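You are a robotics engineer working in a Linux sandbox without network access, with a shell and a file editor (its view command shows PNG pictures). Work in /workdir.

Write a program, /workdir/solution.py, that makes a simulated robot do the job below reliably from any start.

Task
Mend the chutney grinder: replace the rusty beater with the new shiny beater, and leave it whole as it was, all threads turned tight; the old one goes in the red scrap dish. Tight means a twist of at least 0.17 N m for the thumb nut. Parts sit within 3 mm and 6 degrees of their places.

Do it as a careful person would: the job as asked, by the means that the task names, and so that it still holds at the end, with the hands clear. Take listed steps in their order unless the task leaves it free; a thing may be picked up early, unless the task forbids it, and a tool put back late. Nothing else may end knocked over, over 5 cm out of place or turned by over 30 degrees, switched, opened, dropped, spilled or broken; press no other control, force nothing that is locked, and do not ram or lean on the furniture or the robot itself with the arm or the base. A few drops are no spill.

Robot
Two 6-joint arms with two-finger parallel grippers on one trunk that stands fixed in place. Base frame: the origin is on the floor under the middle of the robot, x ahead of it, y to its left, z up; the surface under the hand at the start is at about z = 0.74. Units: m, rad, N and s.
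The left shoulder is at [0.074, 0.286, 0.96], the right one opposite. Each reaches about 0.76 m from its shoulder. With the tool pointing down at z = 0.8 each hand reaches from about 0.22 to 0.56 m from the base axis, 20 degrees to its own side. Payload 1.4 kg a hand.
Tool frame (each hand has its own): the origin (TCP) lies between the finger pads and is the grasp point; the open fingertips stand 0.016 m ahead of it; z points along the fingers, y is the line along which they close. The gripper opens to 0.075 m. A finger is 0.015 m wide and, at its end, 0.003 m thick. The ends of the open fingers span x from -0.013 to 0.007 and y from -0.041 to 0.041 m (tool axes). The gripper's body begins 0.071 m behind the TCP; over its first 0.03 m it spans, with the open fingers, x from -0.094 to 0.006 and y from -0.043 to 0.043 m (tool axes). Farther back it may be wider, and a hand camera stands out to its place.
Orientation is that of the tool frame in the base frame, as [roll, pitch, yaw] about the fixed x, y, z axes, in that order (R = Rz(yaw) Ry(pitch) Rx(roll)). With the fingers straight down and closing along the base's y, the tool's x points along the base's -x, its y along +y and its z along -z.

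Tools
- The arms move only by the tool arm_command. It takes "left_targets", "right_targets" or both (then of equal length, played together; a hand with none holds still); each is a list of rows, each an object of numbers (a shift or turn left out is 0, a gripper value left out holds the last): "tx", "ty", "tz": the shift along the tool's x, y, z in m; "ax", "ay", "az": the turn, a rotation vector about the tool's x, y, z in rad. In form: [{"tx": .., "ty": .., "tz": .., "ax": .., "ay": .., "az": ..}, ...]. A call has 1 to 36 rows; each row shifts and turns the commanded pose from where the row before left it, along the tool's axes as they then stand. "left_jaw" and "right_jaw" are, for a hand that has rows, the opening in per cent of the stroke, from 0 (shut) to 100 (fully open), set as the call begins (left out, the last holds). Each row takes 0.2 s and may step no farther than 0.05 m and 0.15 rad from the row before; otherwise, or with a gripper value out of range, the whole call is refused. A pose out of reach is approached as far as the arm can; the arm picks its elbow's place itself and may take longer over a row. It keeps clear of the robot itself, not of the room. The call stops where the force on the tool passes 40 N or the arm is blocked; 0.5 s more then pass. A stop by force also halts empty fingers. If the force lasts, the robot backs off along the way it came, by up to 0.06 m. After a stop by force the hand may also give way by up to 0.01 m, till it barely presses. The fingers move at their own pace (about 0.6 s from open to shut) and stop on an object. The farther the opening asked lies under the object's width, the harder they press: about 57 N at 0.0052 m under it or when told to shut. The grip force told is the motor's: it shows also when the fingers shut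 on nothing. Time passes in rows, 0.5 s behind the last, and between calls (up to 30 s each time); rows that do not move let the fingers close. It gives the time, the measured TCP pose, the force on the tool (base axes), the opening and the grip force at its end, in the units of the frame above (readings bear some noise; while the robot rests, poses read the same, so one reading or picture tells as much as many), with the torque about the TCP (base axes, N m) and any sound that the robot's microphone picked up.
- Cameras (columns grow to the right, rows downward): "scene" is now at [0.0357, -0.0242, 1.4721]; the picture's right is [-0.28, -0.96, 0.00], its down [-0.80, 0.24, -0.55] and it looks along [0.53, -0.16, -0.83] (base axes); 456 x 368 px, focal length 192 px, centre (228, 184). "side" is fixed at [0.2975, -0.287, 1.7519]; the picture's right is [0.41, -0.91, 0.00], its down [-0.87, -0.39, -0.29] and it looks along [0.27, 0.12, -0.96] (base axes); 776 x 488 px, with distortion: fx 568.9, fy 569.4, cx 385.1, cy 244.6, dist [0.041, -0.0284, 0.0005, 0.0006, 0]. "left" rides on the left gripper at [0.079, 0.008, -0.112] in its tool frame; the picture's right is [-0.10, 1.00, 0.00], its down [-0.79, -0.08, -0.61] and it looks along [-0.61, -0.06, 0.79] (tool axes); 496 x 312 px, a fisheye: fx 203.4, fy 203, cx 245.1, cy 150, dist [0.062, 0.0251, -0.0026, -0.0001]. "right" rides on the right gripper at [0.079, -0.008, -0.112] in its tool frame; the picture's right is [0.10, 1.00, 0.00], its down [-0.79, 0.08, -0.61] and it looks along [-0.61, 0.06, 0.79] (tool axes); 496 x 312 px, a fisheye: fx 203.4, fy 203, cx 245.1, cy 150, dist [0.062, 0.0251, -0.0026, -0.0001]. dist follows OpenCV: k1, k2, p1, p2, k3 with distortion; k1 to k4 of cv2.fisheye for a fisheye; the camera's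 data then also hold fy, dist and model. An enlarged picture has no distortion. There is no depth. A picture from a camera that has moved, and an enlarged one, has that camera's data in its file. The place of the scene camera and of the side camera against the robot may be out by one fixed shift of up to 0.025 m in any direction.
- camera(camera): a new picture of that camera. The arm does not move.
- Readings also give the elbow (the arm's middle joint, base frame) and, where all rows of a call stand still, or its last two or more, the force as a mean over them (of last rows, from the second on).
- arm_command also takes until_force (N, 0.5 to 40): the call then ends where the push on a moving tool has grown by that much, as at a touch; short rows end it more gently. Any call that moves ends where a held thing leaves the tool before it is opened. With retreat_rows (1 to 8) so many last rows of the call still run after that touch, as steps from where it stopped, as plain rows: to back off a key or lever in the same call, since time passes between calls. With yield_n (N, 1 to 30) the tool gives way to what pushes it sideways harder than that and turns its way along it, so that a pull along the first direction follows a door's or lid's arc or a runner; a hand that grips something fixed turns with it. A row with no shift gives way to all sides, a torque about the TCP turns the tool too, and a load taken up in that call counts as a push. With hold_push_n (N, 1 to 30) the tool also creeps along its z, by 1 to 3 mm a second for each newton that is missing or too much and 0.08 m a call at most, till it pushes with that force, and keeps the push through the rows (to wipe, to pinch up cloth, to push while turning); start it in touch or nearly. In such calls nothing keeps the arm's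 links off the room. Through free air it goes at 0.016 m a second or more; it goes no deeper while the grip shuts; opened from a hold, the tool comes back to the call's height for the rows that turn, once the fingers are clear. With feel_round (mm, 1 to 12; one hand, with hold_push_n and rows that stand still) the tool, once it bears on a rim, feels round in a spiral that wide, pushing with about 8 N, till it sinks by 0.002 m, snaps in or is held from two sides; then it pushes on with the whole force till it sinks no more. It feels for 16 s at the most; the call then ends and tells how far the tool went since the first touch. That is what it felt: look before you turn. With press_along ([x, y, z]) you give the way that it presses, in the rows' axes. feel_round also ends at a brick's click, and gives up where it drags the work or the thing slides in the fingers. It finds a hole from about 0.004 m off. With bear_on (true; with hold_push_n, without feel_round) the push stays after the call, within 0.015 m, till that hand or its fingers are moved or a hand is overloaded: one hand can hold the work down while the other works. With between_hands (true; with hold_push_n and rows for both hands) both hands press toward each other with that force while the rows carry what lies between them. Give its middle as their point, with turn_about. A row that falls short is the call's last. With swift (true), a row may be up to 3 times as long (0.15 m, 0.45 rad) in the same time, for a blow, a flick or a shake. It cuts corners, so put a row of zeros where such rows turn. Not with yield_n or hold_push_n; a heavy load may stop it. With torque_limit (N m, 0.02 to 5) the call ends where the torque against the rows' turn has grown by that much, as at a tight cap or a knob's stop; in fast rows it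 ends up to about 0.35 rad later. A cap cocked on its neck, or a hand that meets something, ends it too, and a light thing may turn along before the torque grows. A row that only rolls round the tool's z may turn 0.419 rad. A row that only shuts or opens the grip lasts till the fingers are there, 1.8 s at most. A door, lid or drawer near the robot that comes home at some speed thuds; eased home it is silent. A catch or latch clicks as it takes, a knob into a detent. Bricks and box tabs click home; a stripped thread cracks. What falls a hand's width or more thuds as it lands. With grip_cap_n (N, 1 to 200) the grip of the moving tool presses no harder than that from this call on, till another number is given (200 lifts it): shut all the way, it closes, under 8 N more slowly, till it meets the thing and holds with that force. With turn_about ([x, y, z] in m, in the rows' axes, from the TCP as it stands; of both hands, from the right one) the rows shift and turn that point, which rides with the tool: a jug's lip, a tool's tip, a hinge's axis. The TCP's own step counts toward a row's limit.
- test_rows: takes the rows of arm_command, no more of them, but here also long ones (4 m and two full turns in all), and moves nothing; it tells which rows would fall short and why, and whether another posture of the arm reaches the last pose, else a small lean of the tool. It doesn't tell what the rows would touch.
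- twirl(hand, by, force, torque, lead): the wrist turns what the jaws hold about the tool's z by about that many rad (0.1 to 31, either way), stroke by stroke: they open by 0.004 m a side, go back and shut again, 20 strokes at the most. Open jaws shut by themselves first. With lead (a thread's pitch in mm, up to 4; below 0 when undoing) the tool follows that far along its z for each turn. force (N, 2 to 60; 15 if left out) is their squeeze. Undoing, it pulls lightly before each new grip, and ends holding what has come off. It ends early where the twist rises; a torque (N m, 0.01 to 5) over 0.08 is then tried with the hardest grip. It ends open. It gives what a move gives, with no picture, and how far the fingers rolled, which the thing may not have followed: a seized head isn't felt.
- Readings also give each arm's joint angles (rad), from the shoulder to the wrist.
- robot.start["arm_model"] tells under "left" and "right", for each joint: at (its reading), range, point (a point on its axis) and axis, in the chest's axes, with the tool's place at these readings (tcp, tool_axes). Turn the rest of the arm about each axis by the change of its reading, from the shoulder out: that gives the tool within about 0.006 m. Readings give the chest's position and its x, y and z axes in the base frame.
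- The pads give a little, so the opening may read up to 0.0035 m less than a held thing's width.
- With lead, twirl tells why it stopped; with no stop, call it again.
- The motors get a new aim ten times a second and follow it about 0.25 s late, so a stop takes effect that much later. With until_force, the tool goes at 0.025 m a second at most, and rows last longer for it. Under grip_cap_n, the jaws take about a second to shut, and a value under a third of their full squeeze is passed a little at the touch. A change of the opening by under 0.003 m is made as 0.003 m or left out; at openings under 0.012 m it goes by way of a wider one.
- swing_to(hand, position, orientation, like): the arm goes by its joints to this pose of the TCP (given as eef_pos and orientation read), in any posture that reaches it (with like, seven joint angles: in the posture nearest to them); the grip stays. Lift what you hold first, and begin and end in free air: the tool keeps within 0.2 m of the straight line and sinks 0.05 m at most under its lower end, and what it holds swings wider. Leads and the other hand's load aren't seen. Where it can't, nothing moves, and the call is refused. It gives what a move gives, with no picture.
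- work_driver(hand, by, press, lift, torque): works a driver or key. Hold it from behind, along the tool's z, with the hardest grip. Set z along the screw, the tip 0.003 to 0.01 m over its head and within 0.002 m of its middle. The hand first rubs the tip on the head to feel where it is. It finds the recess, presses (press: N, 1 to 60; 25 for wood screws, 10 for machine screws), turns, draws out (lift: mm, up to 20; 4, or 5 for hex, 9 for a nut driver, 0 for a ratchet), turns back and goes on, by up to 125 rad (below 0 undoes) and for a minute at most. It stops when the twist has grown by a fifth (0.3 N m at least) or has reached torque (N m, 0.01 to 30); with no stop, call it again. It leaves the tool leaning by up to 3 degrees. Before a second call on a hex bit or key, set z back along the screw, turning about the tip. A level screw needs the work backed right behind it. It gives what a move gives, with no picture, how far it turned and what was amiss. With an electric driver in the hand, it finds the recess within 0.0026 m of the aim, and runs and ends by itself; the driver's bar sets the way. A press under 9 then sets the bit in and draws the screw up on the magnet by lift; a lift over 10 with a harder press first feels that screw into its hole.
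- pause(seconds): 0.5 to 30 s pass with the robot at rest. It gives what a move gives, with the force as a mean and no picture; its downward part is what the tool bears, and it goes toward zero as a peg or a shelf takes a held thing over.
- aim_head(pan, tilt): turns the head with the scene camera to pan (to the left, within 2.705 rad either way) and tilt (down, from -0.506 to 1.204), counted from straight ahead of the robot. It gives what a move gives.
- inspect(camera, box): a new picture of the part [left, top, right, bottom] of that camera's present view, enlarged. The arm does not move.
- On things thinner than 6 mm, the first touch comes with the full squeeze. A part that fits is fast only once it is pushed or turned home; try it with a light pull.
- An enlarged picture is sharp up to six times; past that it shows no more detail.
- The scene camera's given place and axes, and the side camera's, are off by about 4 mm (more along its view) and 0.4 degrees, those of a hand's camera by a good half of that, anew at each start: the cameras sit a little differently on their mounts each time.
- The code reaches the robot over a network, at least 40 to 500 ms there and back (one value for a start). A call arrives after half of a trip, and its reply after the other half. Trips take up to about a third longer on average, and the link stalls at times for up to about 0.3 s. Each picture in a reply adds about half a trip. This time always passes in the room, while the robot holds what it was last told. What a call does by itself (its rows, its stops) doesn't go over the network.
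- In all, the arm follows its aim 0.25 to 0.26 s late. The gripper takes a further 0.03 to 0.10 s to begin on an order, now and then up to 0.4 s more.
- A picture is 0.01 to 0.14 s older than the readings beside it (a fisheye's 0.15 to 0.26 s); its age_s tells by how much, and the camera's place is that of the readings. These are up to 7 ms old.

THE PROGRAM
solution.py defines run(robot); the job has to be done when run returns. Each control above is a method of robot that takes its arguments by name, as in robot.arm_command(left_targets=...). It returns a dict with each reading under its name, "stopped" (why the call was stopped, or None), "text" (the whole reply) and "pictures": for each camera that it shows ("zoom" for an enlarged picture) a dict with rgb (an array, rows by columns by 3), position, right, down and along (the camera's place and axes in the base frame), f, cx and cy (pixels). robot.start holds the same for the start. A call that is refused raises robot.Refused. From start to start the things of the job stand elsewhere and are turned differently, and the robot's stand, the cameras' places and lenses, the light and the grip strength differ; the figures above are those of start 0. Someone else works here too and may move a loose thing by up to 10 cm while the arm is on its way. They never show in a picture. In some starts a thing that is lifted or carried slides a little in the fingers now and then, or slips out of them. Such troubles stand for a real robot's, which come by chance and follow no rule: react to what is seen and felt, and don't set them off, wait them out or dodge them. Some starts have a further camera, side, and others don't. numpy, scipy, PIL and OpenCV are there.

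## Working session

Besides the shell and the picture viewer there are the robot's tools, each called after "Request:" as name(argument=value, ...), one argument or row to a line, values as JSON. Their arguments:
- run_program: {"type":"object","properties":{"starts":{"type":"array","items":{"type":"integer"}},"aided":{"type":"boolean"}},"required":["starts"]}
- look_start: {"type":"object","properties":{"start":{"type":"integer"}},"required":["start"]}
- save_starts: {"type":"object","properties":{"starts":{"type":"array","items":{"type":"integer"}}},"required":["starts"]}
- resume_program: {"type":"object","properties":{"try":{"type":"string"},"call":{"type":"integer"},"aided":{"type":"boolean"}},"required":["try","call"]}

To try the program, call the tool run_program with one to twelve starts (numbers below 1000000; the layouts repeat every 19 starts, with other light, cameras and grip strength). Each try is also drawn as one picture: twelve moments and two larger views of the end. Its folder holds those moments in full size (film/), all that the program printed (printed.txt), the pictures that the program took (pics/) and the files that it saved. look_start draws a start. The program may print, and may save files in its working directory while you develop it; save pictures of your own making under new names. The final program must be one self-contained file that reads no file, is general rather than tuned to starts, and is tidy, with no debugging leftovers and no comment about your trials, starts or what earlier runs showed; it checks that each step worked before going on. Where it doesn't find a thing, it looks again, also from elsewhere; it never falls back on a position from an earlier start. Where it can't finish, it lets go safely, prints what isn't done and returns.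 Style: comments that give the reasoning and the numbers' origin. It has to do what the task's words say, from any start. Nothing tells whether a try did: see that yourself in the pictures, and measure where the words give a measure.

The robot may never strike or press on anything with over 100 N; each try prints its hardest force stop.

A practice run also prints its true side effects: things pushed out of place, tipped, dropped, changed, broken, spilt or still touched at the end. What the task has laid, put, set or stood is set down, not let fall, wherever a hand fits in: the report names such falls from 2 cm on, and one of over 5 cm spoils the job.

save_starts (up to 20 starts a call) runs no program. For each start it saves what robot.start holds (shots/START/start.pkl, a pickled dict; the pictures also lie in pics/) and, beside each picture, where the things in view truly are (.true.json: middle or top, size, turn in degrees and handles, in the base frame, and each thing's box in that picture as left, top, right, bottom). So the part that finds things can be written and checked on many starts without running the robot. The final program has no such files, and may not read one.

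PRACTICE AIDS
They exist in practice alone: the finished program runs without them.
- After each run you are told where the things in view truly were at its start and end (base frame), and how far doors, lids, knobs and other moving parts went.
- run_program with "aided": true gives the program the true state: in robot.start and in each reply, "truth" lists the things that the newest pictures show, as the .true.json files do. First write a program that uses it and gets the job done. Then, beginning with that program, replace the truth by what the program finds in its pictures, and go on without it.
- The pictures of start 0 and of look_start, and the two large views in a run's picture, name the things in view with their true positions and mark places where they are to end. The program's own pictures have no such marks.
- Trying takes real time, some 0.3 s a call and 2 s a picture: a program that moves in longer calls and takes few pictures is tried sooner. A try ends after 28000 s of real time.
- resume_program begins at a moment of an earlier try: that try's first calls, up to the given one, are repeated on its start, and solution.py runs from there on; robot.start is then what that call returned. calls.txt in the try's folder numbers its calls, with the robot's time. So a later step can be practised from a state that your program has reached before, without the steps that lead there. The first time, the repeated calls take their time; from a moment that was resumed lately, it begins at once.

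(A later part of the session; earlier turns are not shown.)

```bash
cd /workdir; cat src/p3_arm.py; sed -n 330,465p runs/051_start59/calls.txt | cut -c1-220
```

```text
# ---------------------------------------------------------------- moving an arm

STILL = {"tx": 0.0}


def read_pose(reply, hand):
    return (np.array(reply[hand + "_eef_pos"], float),
            Rotation.from_euler("xyz", reply[hand + "_orientation"]).as_matrix())


def between(a, b, share):
    return a[0] + share * (b[0] - a[0]), a[1] @ turn(share * turn_of(a[1].T @ b[1]))


def pieces(a, b, step, angle):
    return int(max(1, np.ceil(np.linalg.norm(b[0] - a[0]) / step),
                   np.ceil(np.linalg.norm(turn_of(a[1].T @ b[1])) / angle)))


def rows_between(a, b):
    """Rows for arm_command from pose a to pose b, inside its limits of 0.05 m and 0.15 rad a row."""
    n = pieces(a, b, 0.048, 0.145)
    rows = []
    for i in range(n):
        (p0, R0), (p1, R1) = between(a, b, i / n), between(a, b, (i + 1) / n)
        values = np.r_[R0.T @ (p1 - p0), turn_of(R0.T @ R1)]
        rows.append(dict(zip(("tx", "ty", "tz", "ax", "ay", "az"), map(float, values))))
    return rows


class Arm:
    """One arm, driven in true coordinates. p and R are its aim; pose() tells where it has got to."""

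    def __init__(self, robot, hand):
        self.robot, self.hand, self.side = robot, hand, SIDE[hand]
        self.reply, self.steady = robot.start, True
        self.lens = View(robot.start["pictures"][hand])
        self.errors = ArmErrors(hand, read_pose(robot.start, hand), self.lens)
        self.aim_here()

    # ------------------------------------------------------------ readings

    def pose(self):
        raw = read_pose(self.reply, self.hand)
        q = inverse(self.hand, *raw)
        if q is None:       # only noise can put a reading beyond the stretched arm
            q = self.joint_angles()
        return self.errors.tool(q)

    def joint_angles(self):
        """As read; the third of the seven is not a joint of this arm."""
        return np.array(self.reply[self.hand + "_joint angles"])[[0, 1, 3, 4, 5, 6]]

    def aim_here(self):
        """After a stop the hand's aim is where it stands; the robot is told so before the next move."""
        self.p, self.R = self.pose()
        self.unsure = True

    @property
    def width(self):
        return self.reply[self.hand + "_width"]

    @property
    def force(self):
        return np.array(self.reply.get(self.hand + "_mean force", self.reply[self.hand + "_ft_force"]))

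    @property
    def torque(self):
        return np.array(self.reply[self.hand + "_torque"])

    def margin(self, p, R):
        """How far the nearest joint stays from its stop at this pose (rad); negative if out of reach."""
        q = self.errors.joints_for(np.asarray(p, float), R)
        if q is None:
            return -1.0
        # The stops hold for the readings and for the true angles alike. The elbow is straight at
        # 0.24 rad; under 0.5 rad the arm wanders by centimetres and friction reads as a large force.
        both = np.array([q, q + self.errors.x[:6]])
        return float(min((both - JOINT_LOW).min(), (JOINT_HIGH - both).min(), both[:, 2].min() - 0.5))

    @property
    def heard(self):
        return " ".join(line for line in self.reply["text"].splitlines() if line.startswith("heard"))

    def azimuth(self, p):
        base = shoulder(self.hand)
        return np.arctan2(p[1] - base[1], p[0] - base[0])

    # ------------------------------------------------------------ motion

    def _send(self, rows, jaw=None, **options):
        if jaw is not None:
            options[self.hand + "_jaw"] = float(np.clip(jaw / 0.075 * 100, 0, 100))
        self.steady = rows[-1] is STILL
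        for first in range(0, len(rows), 36):
            self.reply = self.robot.arm_command(**{self.hand + "_targets": rows[first:first + 36]}, **options)
            log_call(self, rows[first:first + 36], options)  # DEV
            if self.reply["stopped"] or "out of reach" in self.reply["text"]:
                self.aim_here()
                return False
        return True

    def _rows_through(self, joint_path):
        rows = []
        for q in joint_path:
            p, R = forward(self.hand, q)
            command = (p + self.trim, R)
            rows += rows_between(self.command, command)
            self.command = command
        return rows

    def _joints(self, p, R):
        q = self.errors.joints_for(p, R)
        if q is None or min((q - JOINT_LOW).min(), (JOINT_HIGH - q).min()) < -0.01:
            raise Failed(f"the {self.hand} hand can't reach {np.round(p, 3)}")
        return np.clip(q, JOINT_LOW + 0.002, JOINT_HIGH - 0.002)

    def line(self, start, goal, step=0.025, angle=0.12):
        """Poses along the straight way; the last joint's roll is spread evenly and never passes its stop."""
        joints = [self.errors.joints_for(*pose) for pose in (start, goal)]
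        rolls = np.array([(self.joint_angles() if q is None else q)[5] * self.side for q in joints])
        bare = [(p, R @ rot_z(roll)) for (p, R), roll in zip((start, goal), rolls)]
        n = max(pieces(start, goal, step, angle), int(abs(rolls[1] - rolls[0]) / 0.14))
        poses = [between(*bare, share) + (share,) for share in np.arange(1, n + 1) / n]
        return [(p, R @ rot_z(-np.interp(share, (0, 1), rolls))) for p, R, share in poses]

    def follow(self, poses, wait=0, rest=0, **options):
        """Moves the aim through the poses, between still rows; False if the call was stopped on the way."""
        if self.unsure:
            self.reset()
        if flat_distance(self.p, poses[-1][0]) > 0.01:
            self.trim = np.zeros(3)
        path = [self._joints(*pose) for pose in poses]
        self.p, self.R = poses[-1]
        return self._send([STILL] * wait + self._rows_through(path) + [STILL] * rest, **options)

    def move(self, p=None, R=None, step=0.025, angle=0.12, **options):
        goal = (self.p if p is None else np.array(p, float), self.R if R is None else R)
        return self.follow(self.line((self.p, self.R), goal, step, angle), **options)

    def swing(self, p, R, rest=0, **options):
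        """Move by the joints, for free air: unlike a straight line, it can't run into a joint's stop."""
        if self.unsure:
            self.reset()
        p = np.array(p, float)
        a, b = inverse(self.hand, *self.command), self._joints(p, R)
        if a is None:
            a = self.joint_angles()
        n = max(pieces((self.p, self.R), (p, R), 0.03, 0.13), int(np.abs(b - a).max() / 0.13) + 1)
        self.p, self.R, self.trim = p, R, np.zeros(3)
        return self._send(self._rows_through([a + (b - a) * (i + 1) / n for i in range(n)]) + [STILL] * rest,
                          **options)

    def reset(self):
        """Gives the robot the aim afresh, as a pose: rows only add to an aim that it keeps to itself."""
        q = self.errors.joints_for(self.p, self.R)
        self.command = forward(self.hand, np.clip(self.joint_angles() if q is None else q, JOINT_LOW, JOINT_HIGH))
        self.trim, self.unsure = np.zeros(3), False
        try:
            self.reply = self.robot.swing_to(
                hand=self.hand, position=self.command[0].tolist(), like=self.reply[self.hand + "_joint angles"],
                orientation=Rotation.from_matrix(self.command[1]).as_euler("xyz").tolist())
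        except self.robot.Refused:
            dbg("   refused")  # DEV
            self.command = read_pose(self.reply, self.hand)
        log_call(self, [1], {"swing": 1})  # DEV

    def settle(self, within=0.0006, tries=4, upright=True):
        """Friction leaves the hand up to 3 mm off its aim; in free air, nudges it the rest of the way."""
        for _ in range(tries):
            miss = (self.p - self.pose()[0]) * [1, 1, upright]
            if np.linalg.norm(miss) < within:
                return
            self.trim = np.clip(self.trim + 0.75 * miss, -0.005, 0.005)
            if not self.move(rest=1):
                return

    def grip(self, opening, **options):
        self._send([STILL] * 3, jaw=opening, **options)
        return self.width

    # ------------------------------------------------------------ looking

    def covers(self):
        """The solids, in the tool's axes, that hide part of the camera's view."""
        return gripper_solids(self.width)

    def lens_at(self, p, R):
        """The camera as it would stand at this tool pose."""
        place, axes = self.errors.camera_in_tool()
        self.lens.p, self.lens.R, self.lens.tool, self.lens.covers = p + R @ place, R @ axes, (p, R), self.covers()
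        return self.lens

    def look(self, at=None, radius=0.0):
        """A picture from the hand's camera: the whole view, or enlarged round a point."""
        if not self.steady:     # the picture is 0.2 s older than its pose, and the arm trails by 0.25 s
            self._send([STILL])
        if at is None:
            reply = self.robot.camera(camera=self.hand)
        else:
            lens = self.lens_at(*self.pose())
            # A box under 84 px would be enlarged more than the six times that are sharp.
            half = np.clip(radius * lens.f[0] / np.linalg.norm(at - lens.p), 42, 150)
            middle = np.clip(lens.project(at), half, lens.size - half)
            box = [int(v) for v in np.r_[middle - half, middle + half]]
            reply = self.robot.inspect(camera=self.hand, box=box)
        view = self.errors.place(View(reply["pictures"][self.hand if at is None else "zoom"]))
        view.covers = self.covers()
        log_view(self, view, reply.get("truth"))  # DEV
        return view

    # Poses for fitting the arm's errors: distance and bearing (toward the robot's middle) from the
    # arm's base, height, and the hand's yaw (from that bearing), lean and sideways tilt. Between them
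    # they turn every joint well; all keep 0.06 m over the jar's lid and look at the table.
    SURVEY = [(0.24, 0.05, 0.99, 0.0, 0.0, 0.0), (0.40, 0.05, 0.97, -0.5, 0.35, 0.0),
              (0.44, 0.15, 0.96, 0.5, 0.3, -0.3), (0.38, 0.10, 0.96, 1.4, 0.0, -0.2),
              (0.22, 0.30, 0.96, 0.9, -0.2, 0.0), (0.25, 0.70, 0.97, 0.1, 0.0, 0.35),
              (0.38, 0.75, 0.96, 0.4, 0.15, 0.0), (0.42, 0.60, 0.96, -0.5, 0.3, 0.3),
              (0.38, 0.65, 0.96, -1.5, 0.0, 0.2), (0.24, 0.75, 0.96, -1.1, -0.25, 0.0),
              (0.30, 0.40, 1.02, -0.4, 0.3, -0.35), (0.33, 0.35, 0.96, 0.0, 0.0, 0.0)]

    def survey(self, farther):
        """Pictures of the table from all the survey poses, with the camera raised by `farther` (rad)."""
        views = []
        for distance, bearing, z, yaw, lean, tilt in self.SURVEY:
            bearing *= -self.side
            p = at_height(shoulder(self.hand) + distance * heading(bearing), z + 0.1 * farther)
            R = down(bearing - self.side * yaw, lean + farther) @ rot_x(self.side * tilt)
            if self.margin(p, R) > 0 and self.swing(p, R, rest=2):
                views.append(self.look())
        return views


330 636.7 s inspect
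331 637.8 s arm_command
332 639.3 s arm_command
333 640.4 s arm_command
334 641.5 s arm_command
335 642.6 s arm_command
336 644.1 s arm_command
337 645.4 s arm_command
338 646.6 s swing_to
339 652.8 s arm_command
340 654.5 s arm_command
341 655.4 s swing_to
342 656.7 s arm_command
343 657.9 s swing_to
344 660.8 s arm_command
345 661.0 s inspect
346 662.1 s swing_to
347 663.2 s arm_command
348 663.4 s inspect
349 664.8 s swing_to
350 667.1 s arm_command
351 667.3 s inspect
352 668.6 s swing_to
353 671.3 s arm_command
354 671.5 s inspect
355 672.9 s swing_to
356 675.8 s arm_command
357 676.1 s inspect
358 677.4 s swing_to
359 680.3 s arm_command
360 680.5 s inspect
361 681.9 s swing_to
362 685.4 s arm_command
363 685.6 s inspect
364 687.0 s swing_to
365 690.5 s arm_command
366 690.7 s inspect
367 692.0 s swing_to
368 694.5 s arm_command
369 694.7 s inspect
370 696.0 s swing_to
371 699.3 s arm_command
372 699.5 s inspect
373 700.8 s swing_to
374 704.3 s arm_command
375 704.5 s inspect
376 705.8 s swing_to
377 710.1 s arm_command
378 710.3 s inspect
379 711.7 s swing_to
380 714.8 s arm_command
381 715.0 s inspect
382 716.3 s swing_to
383 719.2 s arm_command
384 719.4 s inspect
385 720.8 s swing_to
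386 722.9 s arm_command
387 723.1 s inspect
388 724.4 s swing_to
389 727.1 s arm_command
390 727.2 s inspect
391 728.7 s swing_to
392 731.0 s arm_command
393 731.2 s inspect
394 732.5 s swing_to
395 735.0 s arm_command
396 735.2 s inspect
397 736.4 s swing_to
398 739.7 s arm_command
399 739.9 s inspect
400 741.3 s swing_to
401 744.6 s arm_command
402 744.7 s inspect
403 746.1 s swing_to
404 749.9 s arm_command
405 750.0 s inspect
406 751.5 s swing_to
407 755.6 s arm_command
408 755.8 s inspect
409 757.1 s swing_to
410 760.4 s arm_command
411 760.6 s inspect
412 762.0 s swing_to
413 765.9 s arm_command
414 766.1 s inspect
415 767.5 s swing_to
416 771.2 s arm_command
417 771.4 s inspect
418 773.0 s swing_to
419 777.1 s arm_command
420 777.2 s inspect
421 778.6 s swing_to
422 783.1 s arm_command
423 783.3 s inspect
424 784.6 s swing_to
425 788.2 s arm_command
426 788.4 s inspect
427 789.9 s swing_to
428 792.9 s arm_command
429 793.1 s inspect
430 794.4 s swing_to
431 798.1 s arm_command
432 798.2 s inspect
433 799.5 s swing_to
434 803.6 s arm_command
435 803.8 s inspect
436 805.2 s swing_to
437 809.1 s arm_command
438 809.3 s inspect
439 810.8 s swing_to
440 816.5 s arm_command
441 816.7 s inspect
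442 818.1 s swing_to
443 821.9 s arm_command
444 822.0 s inspect
445 823.4 s swing_to
446 827.1 s arm_command
447 827.3 s inspect
448 829.0 s swing_to
449 833.8 s arm_command
450 834.8 s swing_to
451 836.1 s arm_command
452 837.1 s swing_to
453 838.4 s arm_command
454 839.9 s arm_command
455 840.8 s swing_to
456 842.2 s arm_command
457 843.1 s arm_command
458 844.1 s swing_to
459 845.0 s arm_command
460 846.1 s swing_to
461 847.0 s arm_command
462 847.9 s swing_to
463 848.8 s arm_command
464 849.9 s swing_to
465 854.0 s arm_command
```

View /workdir/runs/051_start59/film.png

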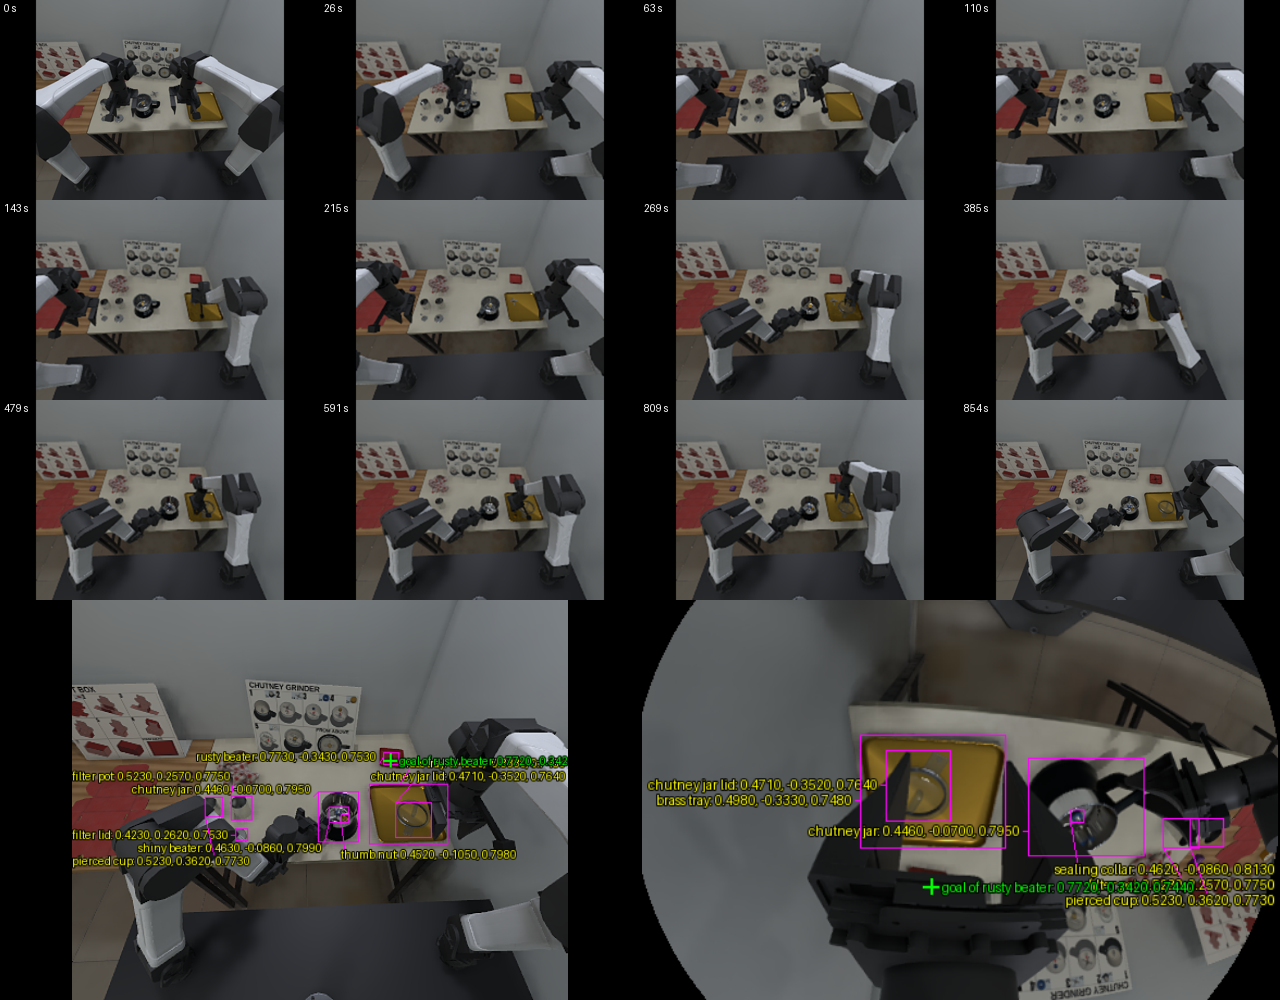

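```bash
cd /workdir; ls runs/051_start59/pics | tr '\n' ' ' | cut -c1-3000; echo; cat dev/sv.py; cat dev/mont.py; cat dev/b.sh; cat dev/final.sh; cat dev/lib.py
```

```text
000_left.json 000_left.png 000_right.json 000_right.png 000_scene.json 000_scene.png 000_side.json 000_side.png 007_left.json 007_left.png 009_left.json 009_left.png 012_left.json 012_left.png 014_left.json 014_left.png 017_left.json 017_left.png 019_left.json 019_left.png 021_left.json 021_left.png 024_left.json 024_left.png 026_left.json 026_left.png 029_left.json 029_left.png 031_left.json 031_left.png 034_left.json 034_left.png 039_right.json 039_right.png 041_right.json 041_right.png 044_right.json 044_right.png 046_right.json 046_right.png 049_right.json 049_right.png 051_right.json 051_right.png 053_right.json 053_right.png 056_right.json 056_right.png 058_right.json 058_right.png 061_right.json 061_right.png 063_right.json 063_right.png 065_right.json 065_right.png 073_zoom.json 073_zoom.png 077_zoom.json 077_zoom.png 088_zoom.json 088_zoom.png 089_right.json 089_right.png 103_zoom.json 103_zoom.png 114_zoom.json 114_zoom.png 120_zoom.json 120_zoom.png 135_zoom.json 135_zoom.png 141_zoom.json 141_zoom.png 150_zoom.json 150_zoom.png 154_zoom.json 154_zoom.png 170_zoom.json 170_zoom.png 171_right.json 171_right.png 178_zoom.json 178_zoom.png 199_zoom.json 199_zoom.png 217_zoom.json 217_zoom.png 241_zoom.json 241_zoom.png 264_zoom.json 264_zoom.png 265_right.json 265_right.png 272_zoom.json 272_zoom.png 280_zoom.json 280_zoom.png 281_right.json 281_right.png 290_zoom.json 290_zoom.png 299_zoom.json 299_zoom.png 303_zoom.json 303_zoom.png 304_right.json 304_right.png 310_zoom.json 310_zoom.png 313_zoom.json 313_zoom.png 316_zoom.json 316_zoom.png 325_zoom.json 325_zoom.png 326_zoom.json 326_zoom.png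 336_zoom.json 336_zoom.png 345_zoom.json 345_zoom.png 346_zoom.json 346_zoom.png 354_zoom.json 354_zoom.png 355_zoom.json 355_zoom.png 367_zoom.json 367_zoom.png 370_zoom.json 370_zoom.png 373_zoom.json 373_zoom.png 389_zoom.json 389_zoom.png 392_zoom.json 392_zoom.png 395_zoom.json 395_zoom.png 398_zoom.json 398_zoom.png 401_zoom.json 401_zoom.png 404_zoom.json 404_zoom.png 407_zoom.json 407_zoom.png 411_zoom.json 411_zoom.png 414_zoom.json 414_zoom.png 417_zoom.json 417_zoom.png 420_zoom.json 420_zoom.png 423_zoom.json 423_zoom.png 426_zoom.json 426_zoom.png 429_zoom.json 429_zoom.png 432_zoom.json 432_zoom.png 436_zoom.json 436_zoom.png 439_zoom.json 439_zoom.png 442_zoom.json 442_zoom.png 445_zoom.json 445_zoom.png 448_zoom.json 448_zoom.png 451_zoom.json 451_zoom.png 454_zoom.json 454_zoom.png 457_zoom.json 457_zoom.png 461_zoom.json 461_zoom.png 464_zoom.json 464_zoom.png 467_zoom.json 467_zoom.png 470_zoom.json 470_zoom.png 473_zoom.json 473_zoom.png 476_zoom.json 476_zoom.png 479_zoom.json 479_zoom.png 482_zoom.json 482_zoom.png 486_zoom.json 486_zoom.png 489_zoom.json 489_zoom.png 492_zoom.json 492_zoom.png 495_zoom.json 495_zoom.png 

# sv.py run:num ... : logged views with the best sighting overlaid -> /tmp/m.png
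import sys; sys.path.insert(0,'/workdir/dev')
from ov import *
import lib,glob
def load(spec):
    run,n=spec.split(':'); d=sorted(glob.glob('/workdir/runs/%s*'%run))[-1]+'/views/%03d'%int(n)
    v=load_view(d+'.pkl'); s=pickle.load(open(d+'.s','rb')) if os.path.exists(d+'.s') else None
    return v,s
if __name__=='__main__':
    fs=[]
    for spec in sys.argv[3:]:
        v,s=load(spec)
        fs.append(overlay(getattr(lib,s['shape']),v,Sighting(s['S'][0]['p'],s['S'][0]['R']),gain=1.3) if s and s['S'] else overlay(None,v,None))
    mont(fs,'/tmp/m.png',int(sys.argv[1]),float(sys.argv[2]))
import sys
from PIL import Image, ImageDraw
def mont(files,out,cols=3,scale=1.0):
    ims=[Image.open(f).convert('RGB') for f in files]
    ims=[i.resize((int(i.width*scale),int(i.height*scale)),Image.LANCZOS) for i in ims]
    w=max(i.width for i in ims);h=max(i.height for i in ims)
    rows=(len(ims)+cols-1)//cols
    W=Image.new('RGB',(w*cols,h*rows))
    for k,(i,f) in enumerate(zip(ims,files)):
        W.paste(i,(w*(k%cols),h*(k//cols)))
        ImageDraw.Draw(W).text((w*(k%cols)+3,h*(k//cols)+3),'/'.join(f.split('/')[-3:]).replace('/pics','').replace('.png',''),fill=(0,255,0))
    W.save(out)
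if __name__=='__main__':
    mont(sys.argv[3:],'/tmp/m.png',int(sys.argv[1]),float(sys.argv[2]))
#!/bin/bash
cd /workdir; cat src/p[0-9]*.py dev/devlib.py dev/devrun.py "$@" > solution.py; cp solution.py dev/lib.py; python3 -m pyflakes solution.py 2>/dev/null | grep -v "imported but" ; python3 -c "import ast;ast.parse(open('/workdir/solution.py').read())"
#!/bin/bash
cd /workdir; cat src/head.txt src/p[0-9]*.py | grep -v '# DEV$' | python3 -c "import sys;sys.stdout.write(sys.stdin.read().rstrip()+'\n')" > solution.py
python3 -m pyflakes solution.py; python3 -c "import ast;ast.parse(open('/workdir/solution.py').read())"; wc solution.py; grep -n "dbg\|log_\|DEV" solution.py
from collections import namedtuple
from contextlib import suppress
from itertools import product, takewhile

import cv2
import numpy as np
from scipy import ndimage
from scipy.linalg import block_diag
from scipy.optimize import least_squares
from scipy.spatial.transform import Rotation

UP = np.array([0.0, 0.0, 1.0])
SIDE = {"left": 1, "right": -1}
TABLE_Z = 0.74


class Failed(Exception):
    """A step could not be done; the text says which."""


# ---------------------------------------------------------------- geometry

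def turn(vector):
    return Rotation.from_rotvec(vector).as_matrix()


def turn_of(matrix):
    return Rotation.from_matrix(matrix).as_rotvec()


def rot_x(a):
    c, s = np.cos(a), np.sin(a)
    return np.array([[1, 0, 0], [0, c, -s], [0, s, c]])


def rot_y(a):
    c, s = np.cos(a), np.sin(a)
    return np.array([[c, 0, s], [0, 1, 0], [-s, 0, c]])


def rot_z(a):
    c, s = np.cos(a), np.sin(a)
    return np.array([[c, -s, 0], [s, c, 0], [0, 0, 1]])


def wrap(a, period=2 * np.pi):
    return (a + period / 2) % period - period / 2


def heading(a):
    return np.array([np.cos(a), np.sin(a), 0.0])


def at_height(p, z):
    return np.array([p[0], p[1], z])


def flat_distance(p, q):
    return float(np.hypot(p[0] - q[0], p[1] - q[1]))


HANGING = np.diag([-1.0, 1.0, -1.0])


def down(yaw, lean=0.0):
    """Fingers down, the hand's camera looking along `yaw`; `lean` swings the fingertips that way."""
    return rot_z(yaw) @ rot_y(-lean) @ HANGING


def yaw_of(R):
    """The yaw of down() that has the same closing line as R."""
    return np.arctan2(-R[0, 1], R[1, 1])


# Link lengths and joint ranges are those of robot.start["arm_model"], with the joints set straight.
UPPER_ARM, FOREARM, WRIST = 0.264, np.array([0.245, 0.0, 0.06]), np.array([0.0, 0.0, -0.074])
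WRIST_TO_TCP = np.array([0.0439, 0.0, 0.1663])
JOINT_LOW = np.array([-2.58, -1.53, 0.035, -1.536, 0.035, -2.059])
JOINT_HIGH = np.array([3.01, 2.059, 3.05, 1.536, 3.10, 2.059])


def shoulder(hand):
    return np.array([0.06, 0.3 * SIDE[hand], 0.96])


def forward(hand, q):
    """Tool pose at the six joint angles q."""
    s = SIDE[hand]
    R = rot_z(-s * q[0])
    p = shoulder(hand) + 0.02 * R[:, 0]
    R = R @ rot_y(q[1])
    p = p + UPPER_ARM * R[:, 2]
    R = R @ rot_y(q[2] - np.pi / 2)
    p = p + R @ FOREARM
    R = R @ rot_y(q[3] - np.pi / 2)
    p = p + R @ WRIST
    R = R @ rot_x(s * (q[4] - np.pi / 2)) @ rot_z(s * q[5]) @ HANGING
    return p + R @ WRIST_TO_TCP, R


def inverse(hand, p, R):
    """Joint angles (elbow up) for a tool pose, or None if the arm is too short."""
    s = SIDE[hand]
    wrist = p - R @ WRIST_TO_TCP - shoulder(hand)
    swing = np.arctan2(wrist[1], wrist[0])
    M = rot_z(-swing) @ R @ HANGING
    pitch = np.arctan2(M[0, 2], M[2, 2])
    side = -np.arcsin(np.clip(M[1, 2], -1, 1))
    roll = np.arctan2(M[1, 0], M[1, 1])
    end = rot_z(-swing) @ wrist - [0.02, 0, 0] - rot_y(pitch) @ WRIST
    span = np.hypot(end[0], end[2])
    cosine = (UPPER_ARM ** 2 + span ** 2 - FOREARM @ FOREARM) / (2 * UPPER_ARM * span)
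    if abs(cosine) > 1:
        return None
    upper = np.arctan2(end[0], end[2]) - np.arccos(cosine)
    fore = end - UPPER_ARM * np.array([np.sin(upper), 0, np.cos(upper)])
    fore = np.arctan2(FOREARM[2], FOREARM[0]) - np.arctan2(fore[2], fore[0])
    return np.array([-s * swing, upper, fore - upper + np.pi / 2, pitch - fore + np.pi / 2,
                     np.pi / 2 + s * side, s * roll])


# ---------------------------------------------------------------- pictures

class View:
    """A picture with its lens and its camera's pose (the columns of R: right, down, along)."""

    def __init__(self, picture):
        self.rgb = np.ascontiguousarray(picture["rgb"])
        self.f = np.array([picture["f"], picture.get("fy", picture["f"])], float)
        self.c = np.array([picture["cx"], picture["cy"]], float)
        self.k = np.array(picture["dist"], float) if picture.get("model") == "fisheye" else None
        u, _, v = np.linalg.svd(np.array([picture[a] for a in ("right", "down", "along")], float).T)
        self.p, self.R = np.array(picture["position"], float), u @ v
        self.size = np.array(self.rgb.shape[1::-1])
        self.fields = {}    # edge fields, by their blur

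    def project(self, points):
        """Picture coordinates, counted from the corner of the first pixel."""
        x = (np.asarray(points, float) - self.p) @ self.R
        if self.k is None:
            return self.c + self.f * x[..., :2] / np.maximum(x[..., 2:], 1e-6)
        r = np.maximum(np.hypot(x[..., 0], x[..., 1]), 1e-9)
        angle = np.minimum(np.arctan2(r, x[..., 2]), 1.6)
        angle = angle * np.polyval([*self.k[::-1], 1], angle ** 2)
        return self.c + self.f * x[..., :2] * (angle / r)[..., None]

    def bearings(self, pixels):
        """Unit rays in the camera's own axes."""
        x = (np.asarray(pixels, float) - self.c) / self.f
        r = np.maximum(np.hypot(x[..., 0], x[..., 1]), 1e-9)
        if self.k is None:
            angle = np.arctan(r)
        else:
            angle = r.copy()
            for _ in range(8):
                slope = np.polyval([*(self.k * [3, 5, 7, 9])[::-1], 1], angle ** 2)
                angle = angle - (angle * np.polyval([*self.k[::-1], 1], angle ** 2) - r) / slope
        return np.concatenate([x * (np.sin(angle) / r)[..., None], np.cos(angle)[..., None]], -1)

    def shows(self, points, pixels):
        """Which of the points, projected to these pixels, are in the picture and not behind the hand."""
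        sight = points - self.p
        shown = np.all((pixels > 3) & (pixels < self.size - 3), axis=-1)
        shown &= sight @ self.R[:, 2] > 0.45 * np.linalg.norm(sight, axis=-1)     # the fisheye's circle
        p, R = self.tool
        for solid in self.covers:
            shown[shown] = ~blocked((self.p - p) @ R, (points[shown] - p) @ R, solid)
        return shown

    def sample(self, image, pixels):
        """Values of an image of this view's size at picture coordinates (any array shape)."""
        flat = (pixels.reshape(-1, 2) - 0.5).astype(np.float32)
        padded = np.zeros((len(flat) // 1000 * 1000 + 1000, 2), np.float32)     # remap wants short rows
        padded[:len(flat)] = flat
        values = cv2.remap(image, padded.reshape(-1, 1000, 2), None, cv2.INTER_LINEAR,
                           borderMode=cv2.BORDER_REPLICATE)
        return values.reshape(len(padded), -1)[:len(flat)].reshape(pixels.shape[:-1] + image.shape[2:])


# ---------------------------------------------------------------- the arm's own errors

class ArmErrors:
    """What lies between the motors' readings and the true hand.

    The readings are out by a constant angle at each joint, which tilts the hand by several
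    degrees, and the camera sits a little off its stated mount. Both show in how the room moves
    through the hand's pictures, so they are fitted to corner points seen from a dozen poses.
    """

    def __init__(self, hand, tool, view):
        self.hand = hand
        p, R = tool
        self.mount = (R.T @ (view.p - p), R.T @ view.R)
        self.x = np.zeros(12)       # six joint offsets, the camera's shift, the camera's turn
        self.tilt, self.shift = np.eye(3), np.zeros(3)      # bring the arm's frame onto the base frame

    def joints_of(self, view):
        R = view.R @ self.mount[1].T
        return inverse(self.hand, view.p - R @ self.mount[0], R)

    def camera_in_tool(self, x=None):
        x = self.x if x is None else x
        return self.mount[0] + x[6:9], turn(x[9:12]) @ self.mount[1]

    def camera(self, q, x):
        p, R = self.tool(q, x)
        place, axes = self.camera_in_tool(x)
        return p + R @ place, R @ axes

    def tool(self, q, x=None):
        p, R = forward(self.hand, q + (self.x if x is None else x)[:6])
        return self.tilt @ p + self.shift, self.tilt @ R

    def joints_for(self, p, R):
        q = inverse(self.hand, (p - self.shift) @ self.tilt, self.tilt.T @ R)
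        return None if q is None else q - self.x[:6]

    def level(self, point, normal):
        """Turns and lifts the frame so that the plane through the point becomes the table."""
        righting = turn(np.cross(normal, UP))
        self.tilt, self.shift = righting @ self.tilt, righting @ (self.shift - point) + at_height(point, TABLE_Z)

    def place(self, view):
        """Puts a view of this hand's camera where the camera truly was."""
        if not hasattr(view, "q"):
            view.q = self.joints_of(view)
        view.p, view.R = self.camera(view.q, self.x)
        view.tool = self.tool(view.q)
        return view

    # Expected sizes: the first joint's offset only turns the whole frame and is left alone; the
    # camera's mount is good to about 2.5 mm and 0.25 degrees; the gears' play is near 0.12 degrees.
    SPREAD = np.array([1e-5, 0.015, 0.015, 0.1, 0.1, 0.1] + [0.0025] * 3 + [0.004] * 3)
    PLAY = 0.002

    def fit(self, views):
        """Fits the errors; returns the number of sightings that agree with the fit."""
        self.x, self.tilt, self.shift = np.zeros(12), np.eye(3), np.zeros(3)
        for view in views:
            self.place(view)
        points = [corner_points(view) for view in views]
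        pairs = match_points(points)
        if len(pairs) < 200:
            return 0
        rays = np.concatenate([view.bearings(p[0]) for view, p in zip(views, points)])
        owner = np.concatenate([np.full(len(p[0]), i) for i, p in enumerate(points)])
        pairs = pairs[self._fit_pairs(views, rays, owner, pairs)]
        used, track = link_tracks(pairs, owner)
        if len(used) < 200:
            return 0
        agreeing = self._adjust(views, rays[used], owner[used], track)
        # The errors are smallest at the fingertips in the middle of the work space, so the fitted
        # frame is moved to agree with the readings there.
        q = inverse(self.hand, np.array([0.38, 0.15 * SIDE[self.hand], 0.87]), down(-0.4 * SIDE[self.hand]))
        self.shift = forward(self.hand, q)[0] - forward(self.hand, q + self.x[:6])[0]
        for view in views:
            self.place(view)
        return agreeing

    def _fit_pairs(self, views, rays, owner, pairs):
< truncated lines 296-1910 >
...hand - np.mean(self.free_yaws))) > np.pi / 2)
        else:
            yaw -= to_hand
        return hand.pose_for(self.bench.stud.at.p + self.seat(part) * UP, rot_z(yaw))

    def offer(self, part, under, yaws):
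        """Brings the held part to 5 mm over the stud's tip, having looked at both. False if the part
        sits so badly in the fingers that the hand has no room to seat it at these yaws."""
        hand = self.right
        tip = (STUD_HEIGHT - self.seat(part)) * UP
        p, R = self.seated(yaws[0])
        hand.travel(p + tip + 0.035 * UP + R @ (0, 0.018, 0), R)       # from here the part doesn't hide the stud
        if not hand.sight(under, 0.008) and not hand.view(under, 0.015):
            raise Failed(f"the {under.name} is not in its place")
        if not hand.check_hold():
            return False
        poses = [self.seated(yaw) for yaw in yaws]
        dbg("NOTE room", min(hand.margin(*pose) for pose in poses), hand.clearance(poses, hand.width + 0.016, touching=True))  # DEV
        if min(hand.margin(*pose) for pose in poses) < 0 or hand.clearance(poses, hand.width + 0.016) < -0.002:
            return False
        p, R = poses[0]
        hand.move(p + tip + 0.025 * UP, R)
        hand.move(p + tip + 0.006 * UP, R, step=0.008, rest=1)
        hand.settle(0.0007, upright=False)
        return True

    def fit(self, part, under, yaw):
        """Slides the beater or the collar down the stud."""
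        hand, stud = self.right, self.bench.stud
        self.take_to_fit(part)
        for tries in range(6):
            if not self.offer(part, under, [yaw]):
                self.take_anew(part)
                continue
            (p, R), tip = self.seated(yaw), stud.at.p[2] + STUD_HEIGHT
            part.in_jar = True
            hand.move(hand.p - 0.015 * UP, step=0.003, rest=2)
            if hand.held_at().p[2] < tip - 0.004 and hand.move(p - 0.002 * UP, R, step=0.005, rest=2):
                if hand.pose()[0][2] < p[2] + 0.003:
                    hand.let_go(in_jar=True)
                    part.at.p = stud.at.p + self.seat(part) * UP
                    hand.rise(tip + 0.03 - hand.p[2])
                    return
            self.lift_off_stud()
            if tries % 2:
                self.take_anew(part)
        raise Failed(f"the {part.name} doesn't go onto the stud")

    def fit_new_beater(self):
        """The low blades lie along the handle, as the old ones did; the nut will drag them back by a degree."""
        self.look_at_handle()
        self.fit(self.bench.new, self.bench.stud, self.bench.jar.at.yaw + 0.02)

    def start_nut(self):
        """Sets the nut on the stud and turns it till the thread holds it."""
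        hand, bench, nut, (last, first) = self.right, self.bench, self.bench.nut, self.free_yaws
        self.take_to_fit(nut)
        yaws = np.linspace(first, last, 20)
        for tries in range(6):
            if not self.offer(nut, bench.collar, yaws):
                self.take_anew(nut)
                continue
            # Aiming 3 mm under the thread's start presses the nut on with some 10 N, so that it bites.
            poses = [(p - 0.003 * UP, R) for p, R in map(self.seated, yaws)]
            hand.move(*poses[0], step=0.003, rest=1)
            hand.follow(poses[1:])
            nut.put(at_height(bench.stud.at.p, hand.held_at().p[2]), np.eye(3), in_jar=True)
            hand.move(at_height(hand.p, hand.pose()[0][2]))
            if not self.nut_is_free():
                return
            if tries % 2:
                self.take_anew(nut)
        raise Failed("the thumb nut doesn't take the thread")

    def screw_on_nut(self):
        hand, nut, (last, first) = self.right, self.bench.nut, self.free_yaws
        self.start_nut()
        for stroke in range(25):
            self.regrip_nut(first, look=stroke % 4 == 0)
            self.undone -= (first - last) / (2 * np.pi)
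            nut.at.p[2] -= PITCH * (first - last) / (2 * np.pi)
            if not hand.move(*self.nut_pose(last), angle=0.14, torque_limit=0.15):
                if nut.at.p[2] < self.bench.stud.at.p[2] + BEATER_HEIGHT + COLLAR_HEIGHT + 0.003:
                    self.undone = 0.0
                    return
        raise Failed("the thumb nut doesn't come down on the collar")

    def tighten_nut(self):
        """Turns on in small steps to twice the 0.17 N m asked, for the wrist's friction blurs the reading."""
        hand, (last, first) = self.right, self.free_yaws
        if not hand.held:
            self.grasp_nut(first)
        hand.held = None
        hand.move(*self.nut_pose(first), angle=0.14, jaw=self.bench.nut.width + 0.014, wait=2)
        friction = []
        for i in range(1, 5):
            hand.move(*self.nut_pose(first - 0.05 * i), rest=3)
            friction.append(hand.torque[2])
        friction, most = max(friction), 0
        self.regrip_nut(first - 0.2, look=False)
        for yaw in np.arange(first - 0.2, last, -0.04):
            hand.move(*self.nut_pose(yaw), rest=2)
            most = max(most, hand.torque[2] - friction)
            if most > 0.35:
                break
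        dbg("twist", most, friction)  # DEV
        hand.let_go(in_jar=True)
        hand.rise(0.04)
        if not hand.sight(self.bench.nut, 0.005):
            hand.find(self.bench.nut)
        if most < 0.2:
            raise Failed("the thumb nut doesn't get tight")

    def shut_lid(self):
        hand, lid, jar = self.right, self.bench.lid, self.bench.jar
        self.look_at_handle()
        self.take_to_fit(lid)
        R = rot_z(jar.at.yaw)       # the tab goes over the handle
        # The plug finds its way in over some 6 mm each way; this is the middle of that patch, in the jar's axes.
        aim = np.array([0.0015, 0.001, -0.001])
        for _ in range(7):
            if self.press_lid_home(jar.at.p + LID_SEAT * UP + R @ aim, R):
                hand.move(at_height(hand.p, hand.pose()[0][2]))
                hand.let_go(in_jar=True)
                hand.rise(0.045)
                jar.reshape(CLOSED_JAR, CLOSED_JAR_POSTS)
                if not hand.sight(jar):
                    hand.find(jar)
                return
            # The torque tells on which side the plug stands on the rim; the next aim lies away from there.
            bearing = np.arctan2(hand.torque[0], -hand.torque[1])
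            dbg("NOTE lid stuck", aim, np.degrees(wrap(bearing - jar.at.yaw)), hand.force, hand.torque)  # DEV
            aim = np.clip(aim - 0.0025 * heading(bearing - jar.at.yaw), -0.006, 0.006)
            hand.rise(0.03, step=0.005)
        raise Failed("the lid doesn't snap shut")

    def press_lid_home(self, seat, R):
        """The lid's plug fits closely and cocks if set straight, so one edge goes in first. True if it snaps."""
        hand, side = self.right, R[:, 1]        # the edge nearest to the arm, so that the tilt adds to its reach

        def tilted(tilt, short, up):
            edge, tip = seat + 0.056 * side, turn(np.cross(UP, side) * tilt)
            return hand.pose_for(edge + tip @ (seat - edge) - short * side + up * UP, tip @ R)

        hand.travel(*tilted(0.12, 0.006, 0.025))
        hand.check_hold()
        hand.move(*tilted(0.12, 0.006, 0.02))
        hand.settle(0.001)
        hand.move(*tilted(0.12, 0.006, 0.003), step=0.005)
        hand.move(*tilted(0.12, -0.002, 0.003), step=0.003, rest=2)
        hand.follow([tilted(tilt, -0.002, 0.0006 + 0.02 * tilt) for tilt in np.linspace(0.11, 0, 12)], rest=2)
        # The arm gives about 1 mm to 2 N, and the lid snaps at some 10 N. On the rim, the plug stands 5 mm high.
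        for depth in np.arange(1, 6) * 0.003:
            on_rim = depth > 0.006 and hand.held_at().p[2] > seat[2] + 0.0045
            if "snap" in hand.heard or on_rim or not hand.move(*tilted(0, -0.001, -depth), step=0.002, rest=2):
                break
            dbg("   lid", depth, hand.held_at().p[2] - seat[2], hand.force, hand.heard)  # DEV
        return "snap" in hand.heard

    def put_jar_back(self):
        self.release_jar()
        self.slide_jar(self.home.p, self.home.yaw)
        for hand in (self.left, self.right):
            hand.park()


def run(robot):
    job = Job(robot)
    steps = job.steps()
    for done, (_, step) in enumerate(steps):
        try:
            job.attempt(step)
        except (Failed, robot.Refused, np.linalg.LinAlgError) as trouble:
            job.let_go_safely()
            print(f"Stopped because {trouble}. Not done: {'; '.join(what for what, _ in steps[done:])}.")
            return
    print("The grinder has its new beater and is shut again; the rusty beater lies in the scrap dish.")


import os, sys, pickle, time
np.set_printoptions(precision=4, suppress=True, linewidth=220)
_OUT = open('out.txt', 'w', buffering=1) if os.path.exists('.link') else sys.stdout
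_NCALL = [0]
def dbg(*a):
    print(*a, file=_OUT)
def log_call(arm, rows, options):
    r = arm.reply; h = arm.hand; p, R = arm.pose()
    if rows:
        with open('cmds.pkl', 'ab') as f: pickle.dump((r['t'], h, None if r['stopped'] else (arm.command, arm.p, arm.R, arm.trim)), f)
    extra = [l for l in r['text'].split('\n') if not l.startswith(('left_', 'right_', 'chest', 'head', 't:')) and 'joints allow' not in l and 'stops so far' not in l]
    dbg('  .', h[0], 't%.1f' % r['t'], 'n%d' % len(rows), {k.replace(h + '_', ''): (round(v, 2) if isinstance(v, float) else v) for k, v in options.items()} or '', p, 'e', ((p - arm.p) * 1000).round(1), np.degrees(turn_of(R @ arm.R.T)).round(1), 'F', arm.force.round(1), 'T', arm.torque, 'w', arm.width, 'g', r[h + '_grip_force'], extra or '')
_NV = [0]
TRUTH = {}
def log_view(arm, view, T=None):
    _NV[0] += 1
    os.makedirs('views', exist_ok=True)
    view.num = _NV[0]; view.hand = arm.hand; view.width = arm.width; view.truth = {t['name']: t for t in T or []}; TRUTH.update(view.truth)
    pickle.dump(view.__dict__, open('views/%03d.pkl' % _NV[0], 'wb'))
    dbg('  view', _NV[0], arm.hand[0])
def load_view(f):
    v = View.__new__(View); v.__dict__.update(pickle.load(open(f, 'rb'))); v.fields = {}; v.covers = v.__dict__.get('covers') or gripper_solids(v.width); return v
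def survey_views(n, hand, run='008'):
    out = []
    for d in pickle.load(open(sorted(__import__('glob').glob('/workdir/runs/*_start%d/cal.pkl' % n))[-1], 'rb'))[hand]['V']:
        v = View.__new__(View); v.__dict__.update(d); v.covers = gripper_solids(0.075); v.fields = {}; out.append(v)
    return out
def truth(robot, names=None, cam='side'):
    r = robot.camera(camera=cam)
    T = {t['name']: t for t in r.get('truth', [])}
    if names:
        dbg('    truth', *[(n, T[n].get('centre'), T[n].get('yaw'), T[n].get('tilt')) for n in names if n in T])
    return T
def cached_arms(robot, f):
    D = pickle.load(open(f, 'rb')); A = {}
    for h in SIDE:
        a = A[h] = Arm.__new__(Arm); a.robot, a.hand, a.side, a.reply = robot, h, SIDE[h], robot.start
        a.errors = ArmErrors.__new__(ArmErrors); a.errors.__dict__.update(D[h]['E']); a.aim_here(); a.lens = View(pickle.load(open('/workdir/shots/0/start.pkl', 'rb'))['pictures'][h])
    return A
def resume_arms(robot, cal, run):
    A = cached_arms(robot, cal)
    if os.path.exists('/workdir/runs/%s/cmds.pkl' % run):
      with open('/workdir/runs/%s/cmds.pkl' % run, 'rb') as f, open('cmds.pkl', 'ab') as g:
        while True:
            try: e = pickle.load(f)
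            except EOFError: break
            if e[0] > robot.start['t'] + 0.05: break
            pickle.dump(e, g); a = A[e[1]]
            if e[2]: a.command, a.p, a.R, a.trim = (e[2] + (np.zeros(3),))[:4]
            else: a.aim_here()
    return A['left'], A['right']
def tr(robot, *names, cam='right'):
    T = truth(robot, None, cam)
    dbg('   T', *['%s %s y%d t%d;' % (n.split()[-1], T[n]['centre'], T[n]['yaw'], T[n]['tilt']) if n in T else n + ' unseen' for n in names], '| hand')
    return T
NAMES = {'jar': 'chutney jar', 'tray': 'brass tray', 'lid': 'chutney jar lid', 'collar': 'sealing collar'}
def true_foot(name, T):
    t = T.get(NAMES.get(name, name)) or T.get('red ' + name)
    if t is None: return None
    if 'centre' not in t: return at_height(t['top'], 0.74), t['yaw'], 0
    y = np.radians(t['yaw']); off = {'jar': 0.023, 'lid': 0.017}.get(name, 0)
    return np.array(t['centre']) - off * heading(y) - t['size'][2] / 2 * UP, t['yaw'], t['tilt']
def log_sighting(hand, thing, view, S, guess=None):
    T = view.truth if view is not None else TRUTH
    s = S[0] if S else None; t = true_foot(thing.name, T); guess = guess or thing.at
    if view is not None:
        pickle.dump(dict(name=thing.name, shape=[k for k, v in globals().items() if v is (thing.loose_shape if hand.held is thing else thing.shape)][0], S=[x.__dict__ for x in S], guess=guess and guess.__dict__, true=t), open('views/%03d.s' % view.num, 'wb'))
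    if s is None: dbg('S', thing.name, 'none'); return
    dbg('S', hand.hand[0], 'v%s' % getattr(view, 'num', '-'), thing.name + ('*' if hand.held is thing else ''), s.p, 'y%.0f t%.1f' % tuple(np.degrees([s.yaw, s.tilt])), 'fit', [round(float(x.fit), 2) for x in S],
        'dguess', '' if guess is None else ((s.p - guess.p) * 1000).round(1), 'dtrue', '' if t is None else '%s y%.0f t%d' % (((s.p - t[0]) * 1000).round(1), np.degrees(wrap(s.yaw - np.radians(t[1]), np.pi)), t[2]))
def save_state(job, i):
    class P(pickle.Pickler):
        def persistent_id(self, o):
            if o is job.right.robot: return 'robot'
            if isinstance(o, Shape): return [k for k, v in globals().items() if v is o][0]
            if isinstance(o, type) and o.__name__ in globals() and globals()[o.__name__] is o and o.__module__ == Job.__module__: return o.__name__
    for v in getattr(job, 'views', []): v.fields = {}
    t = max(job.left.reply['t'], job.right.reply['t'])
    with open('state_%02d.pkl' % i, 'wb') as f: P(f).dump((t, i, job))
def load_state(robot, f):
    class U(pickle.Unpickler):
        def persistent_load(self, k): return robot if k == 'robot' else globals()[k]
    return U(open(f, 'rb')).load()
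def run(robot):
    import traceback
    first = 0
    if robot.start['t'] > 1:
        f = open('/workdir/dev/resume.txt').read().strip(); t, first, job = load_state(robot, f); dbg('resumed', f, t, robot.start['t'])
    else:
        job = Job(robot)
    stop = int(open('/workdir/dev/stop.txt').read()) if os.path.exists('/workdir/dev/stop.txt') else 99
    for i, (what, step) in enumerate(job.steps()):
        if i < first: continue
        if i >= stop: return
        if i: save_state(job, i)
        dbg('STEP', i, what, 't%.1f' % max(job.left.reply['t'], job.right.reply['t']), 'cpu %.0f' % time.process_time())
        try: globals().get("before_step", lambda *a: 0)(job, i); job.attempt(step)
        except Exception:
            dbg('ERROR', traceback.format_exc()); print('failed at', what, traceback.format_exc()[-300:]); job.let_go_safely(); return
    dbg('DONE'); print('done')
```

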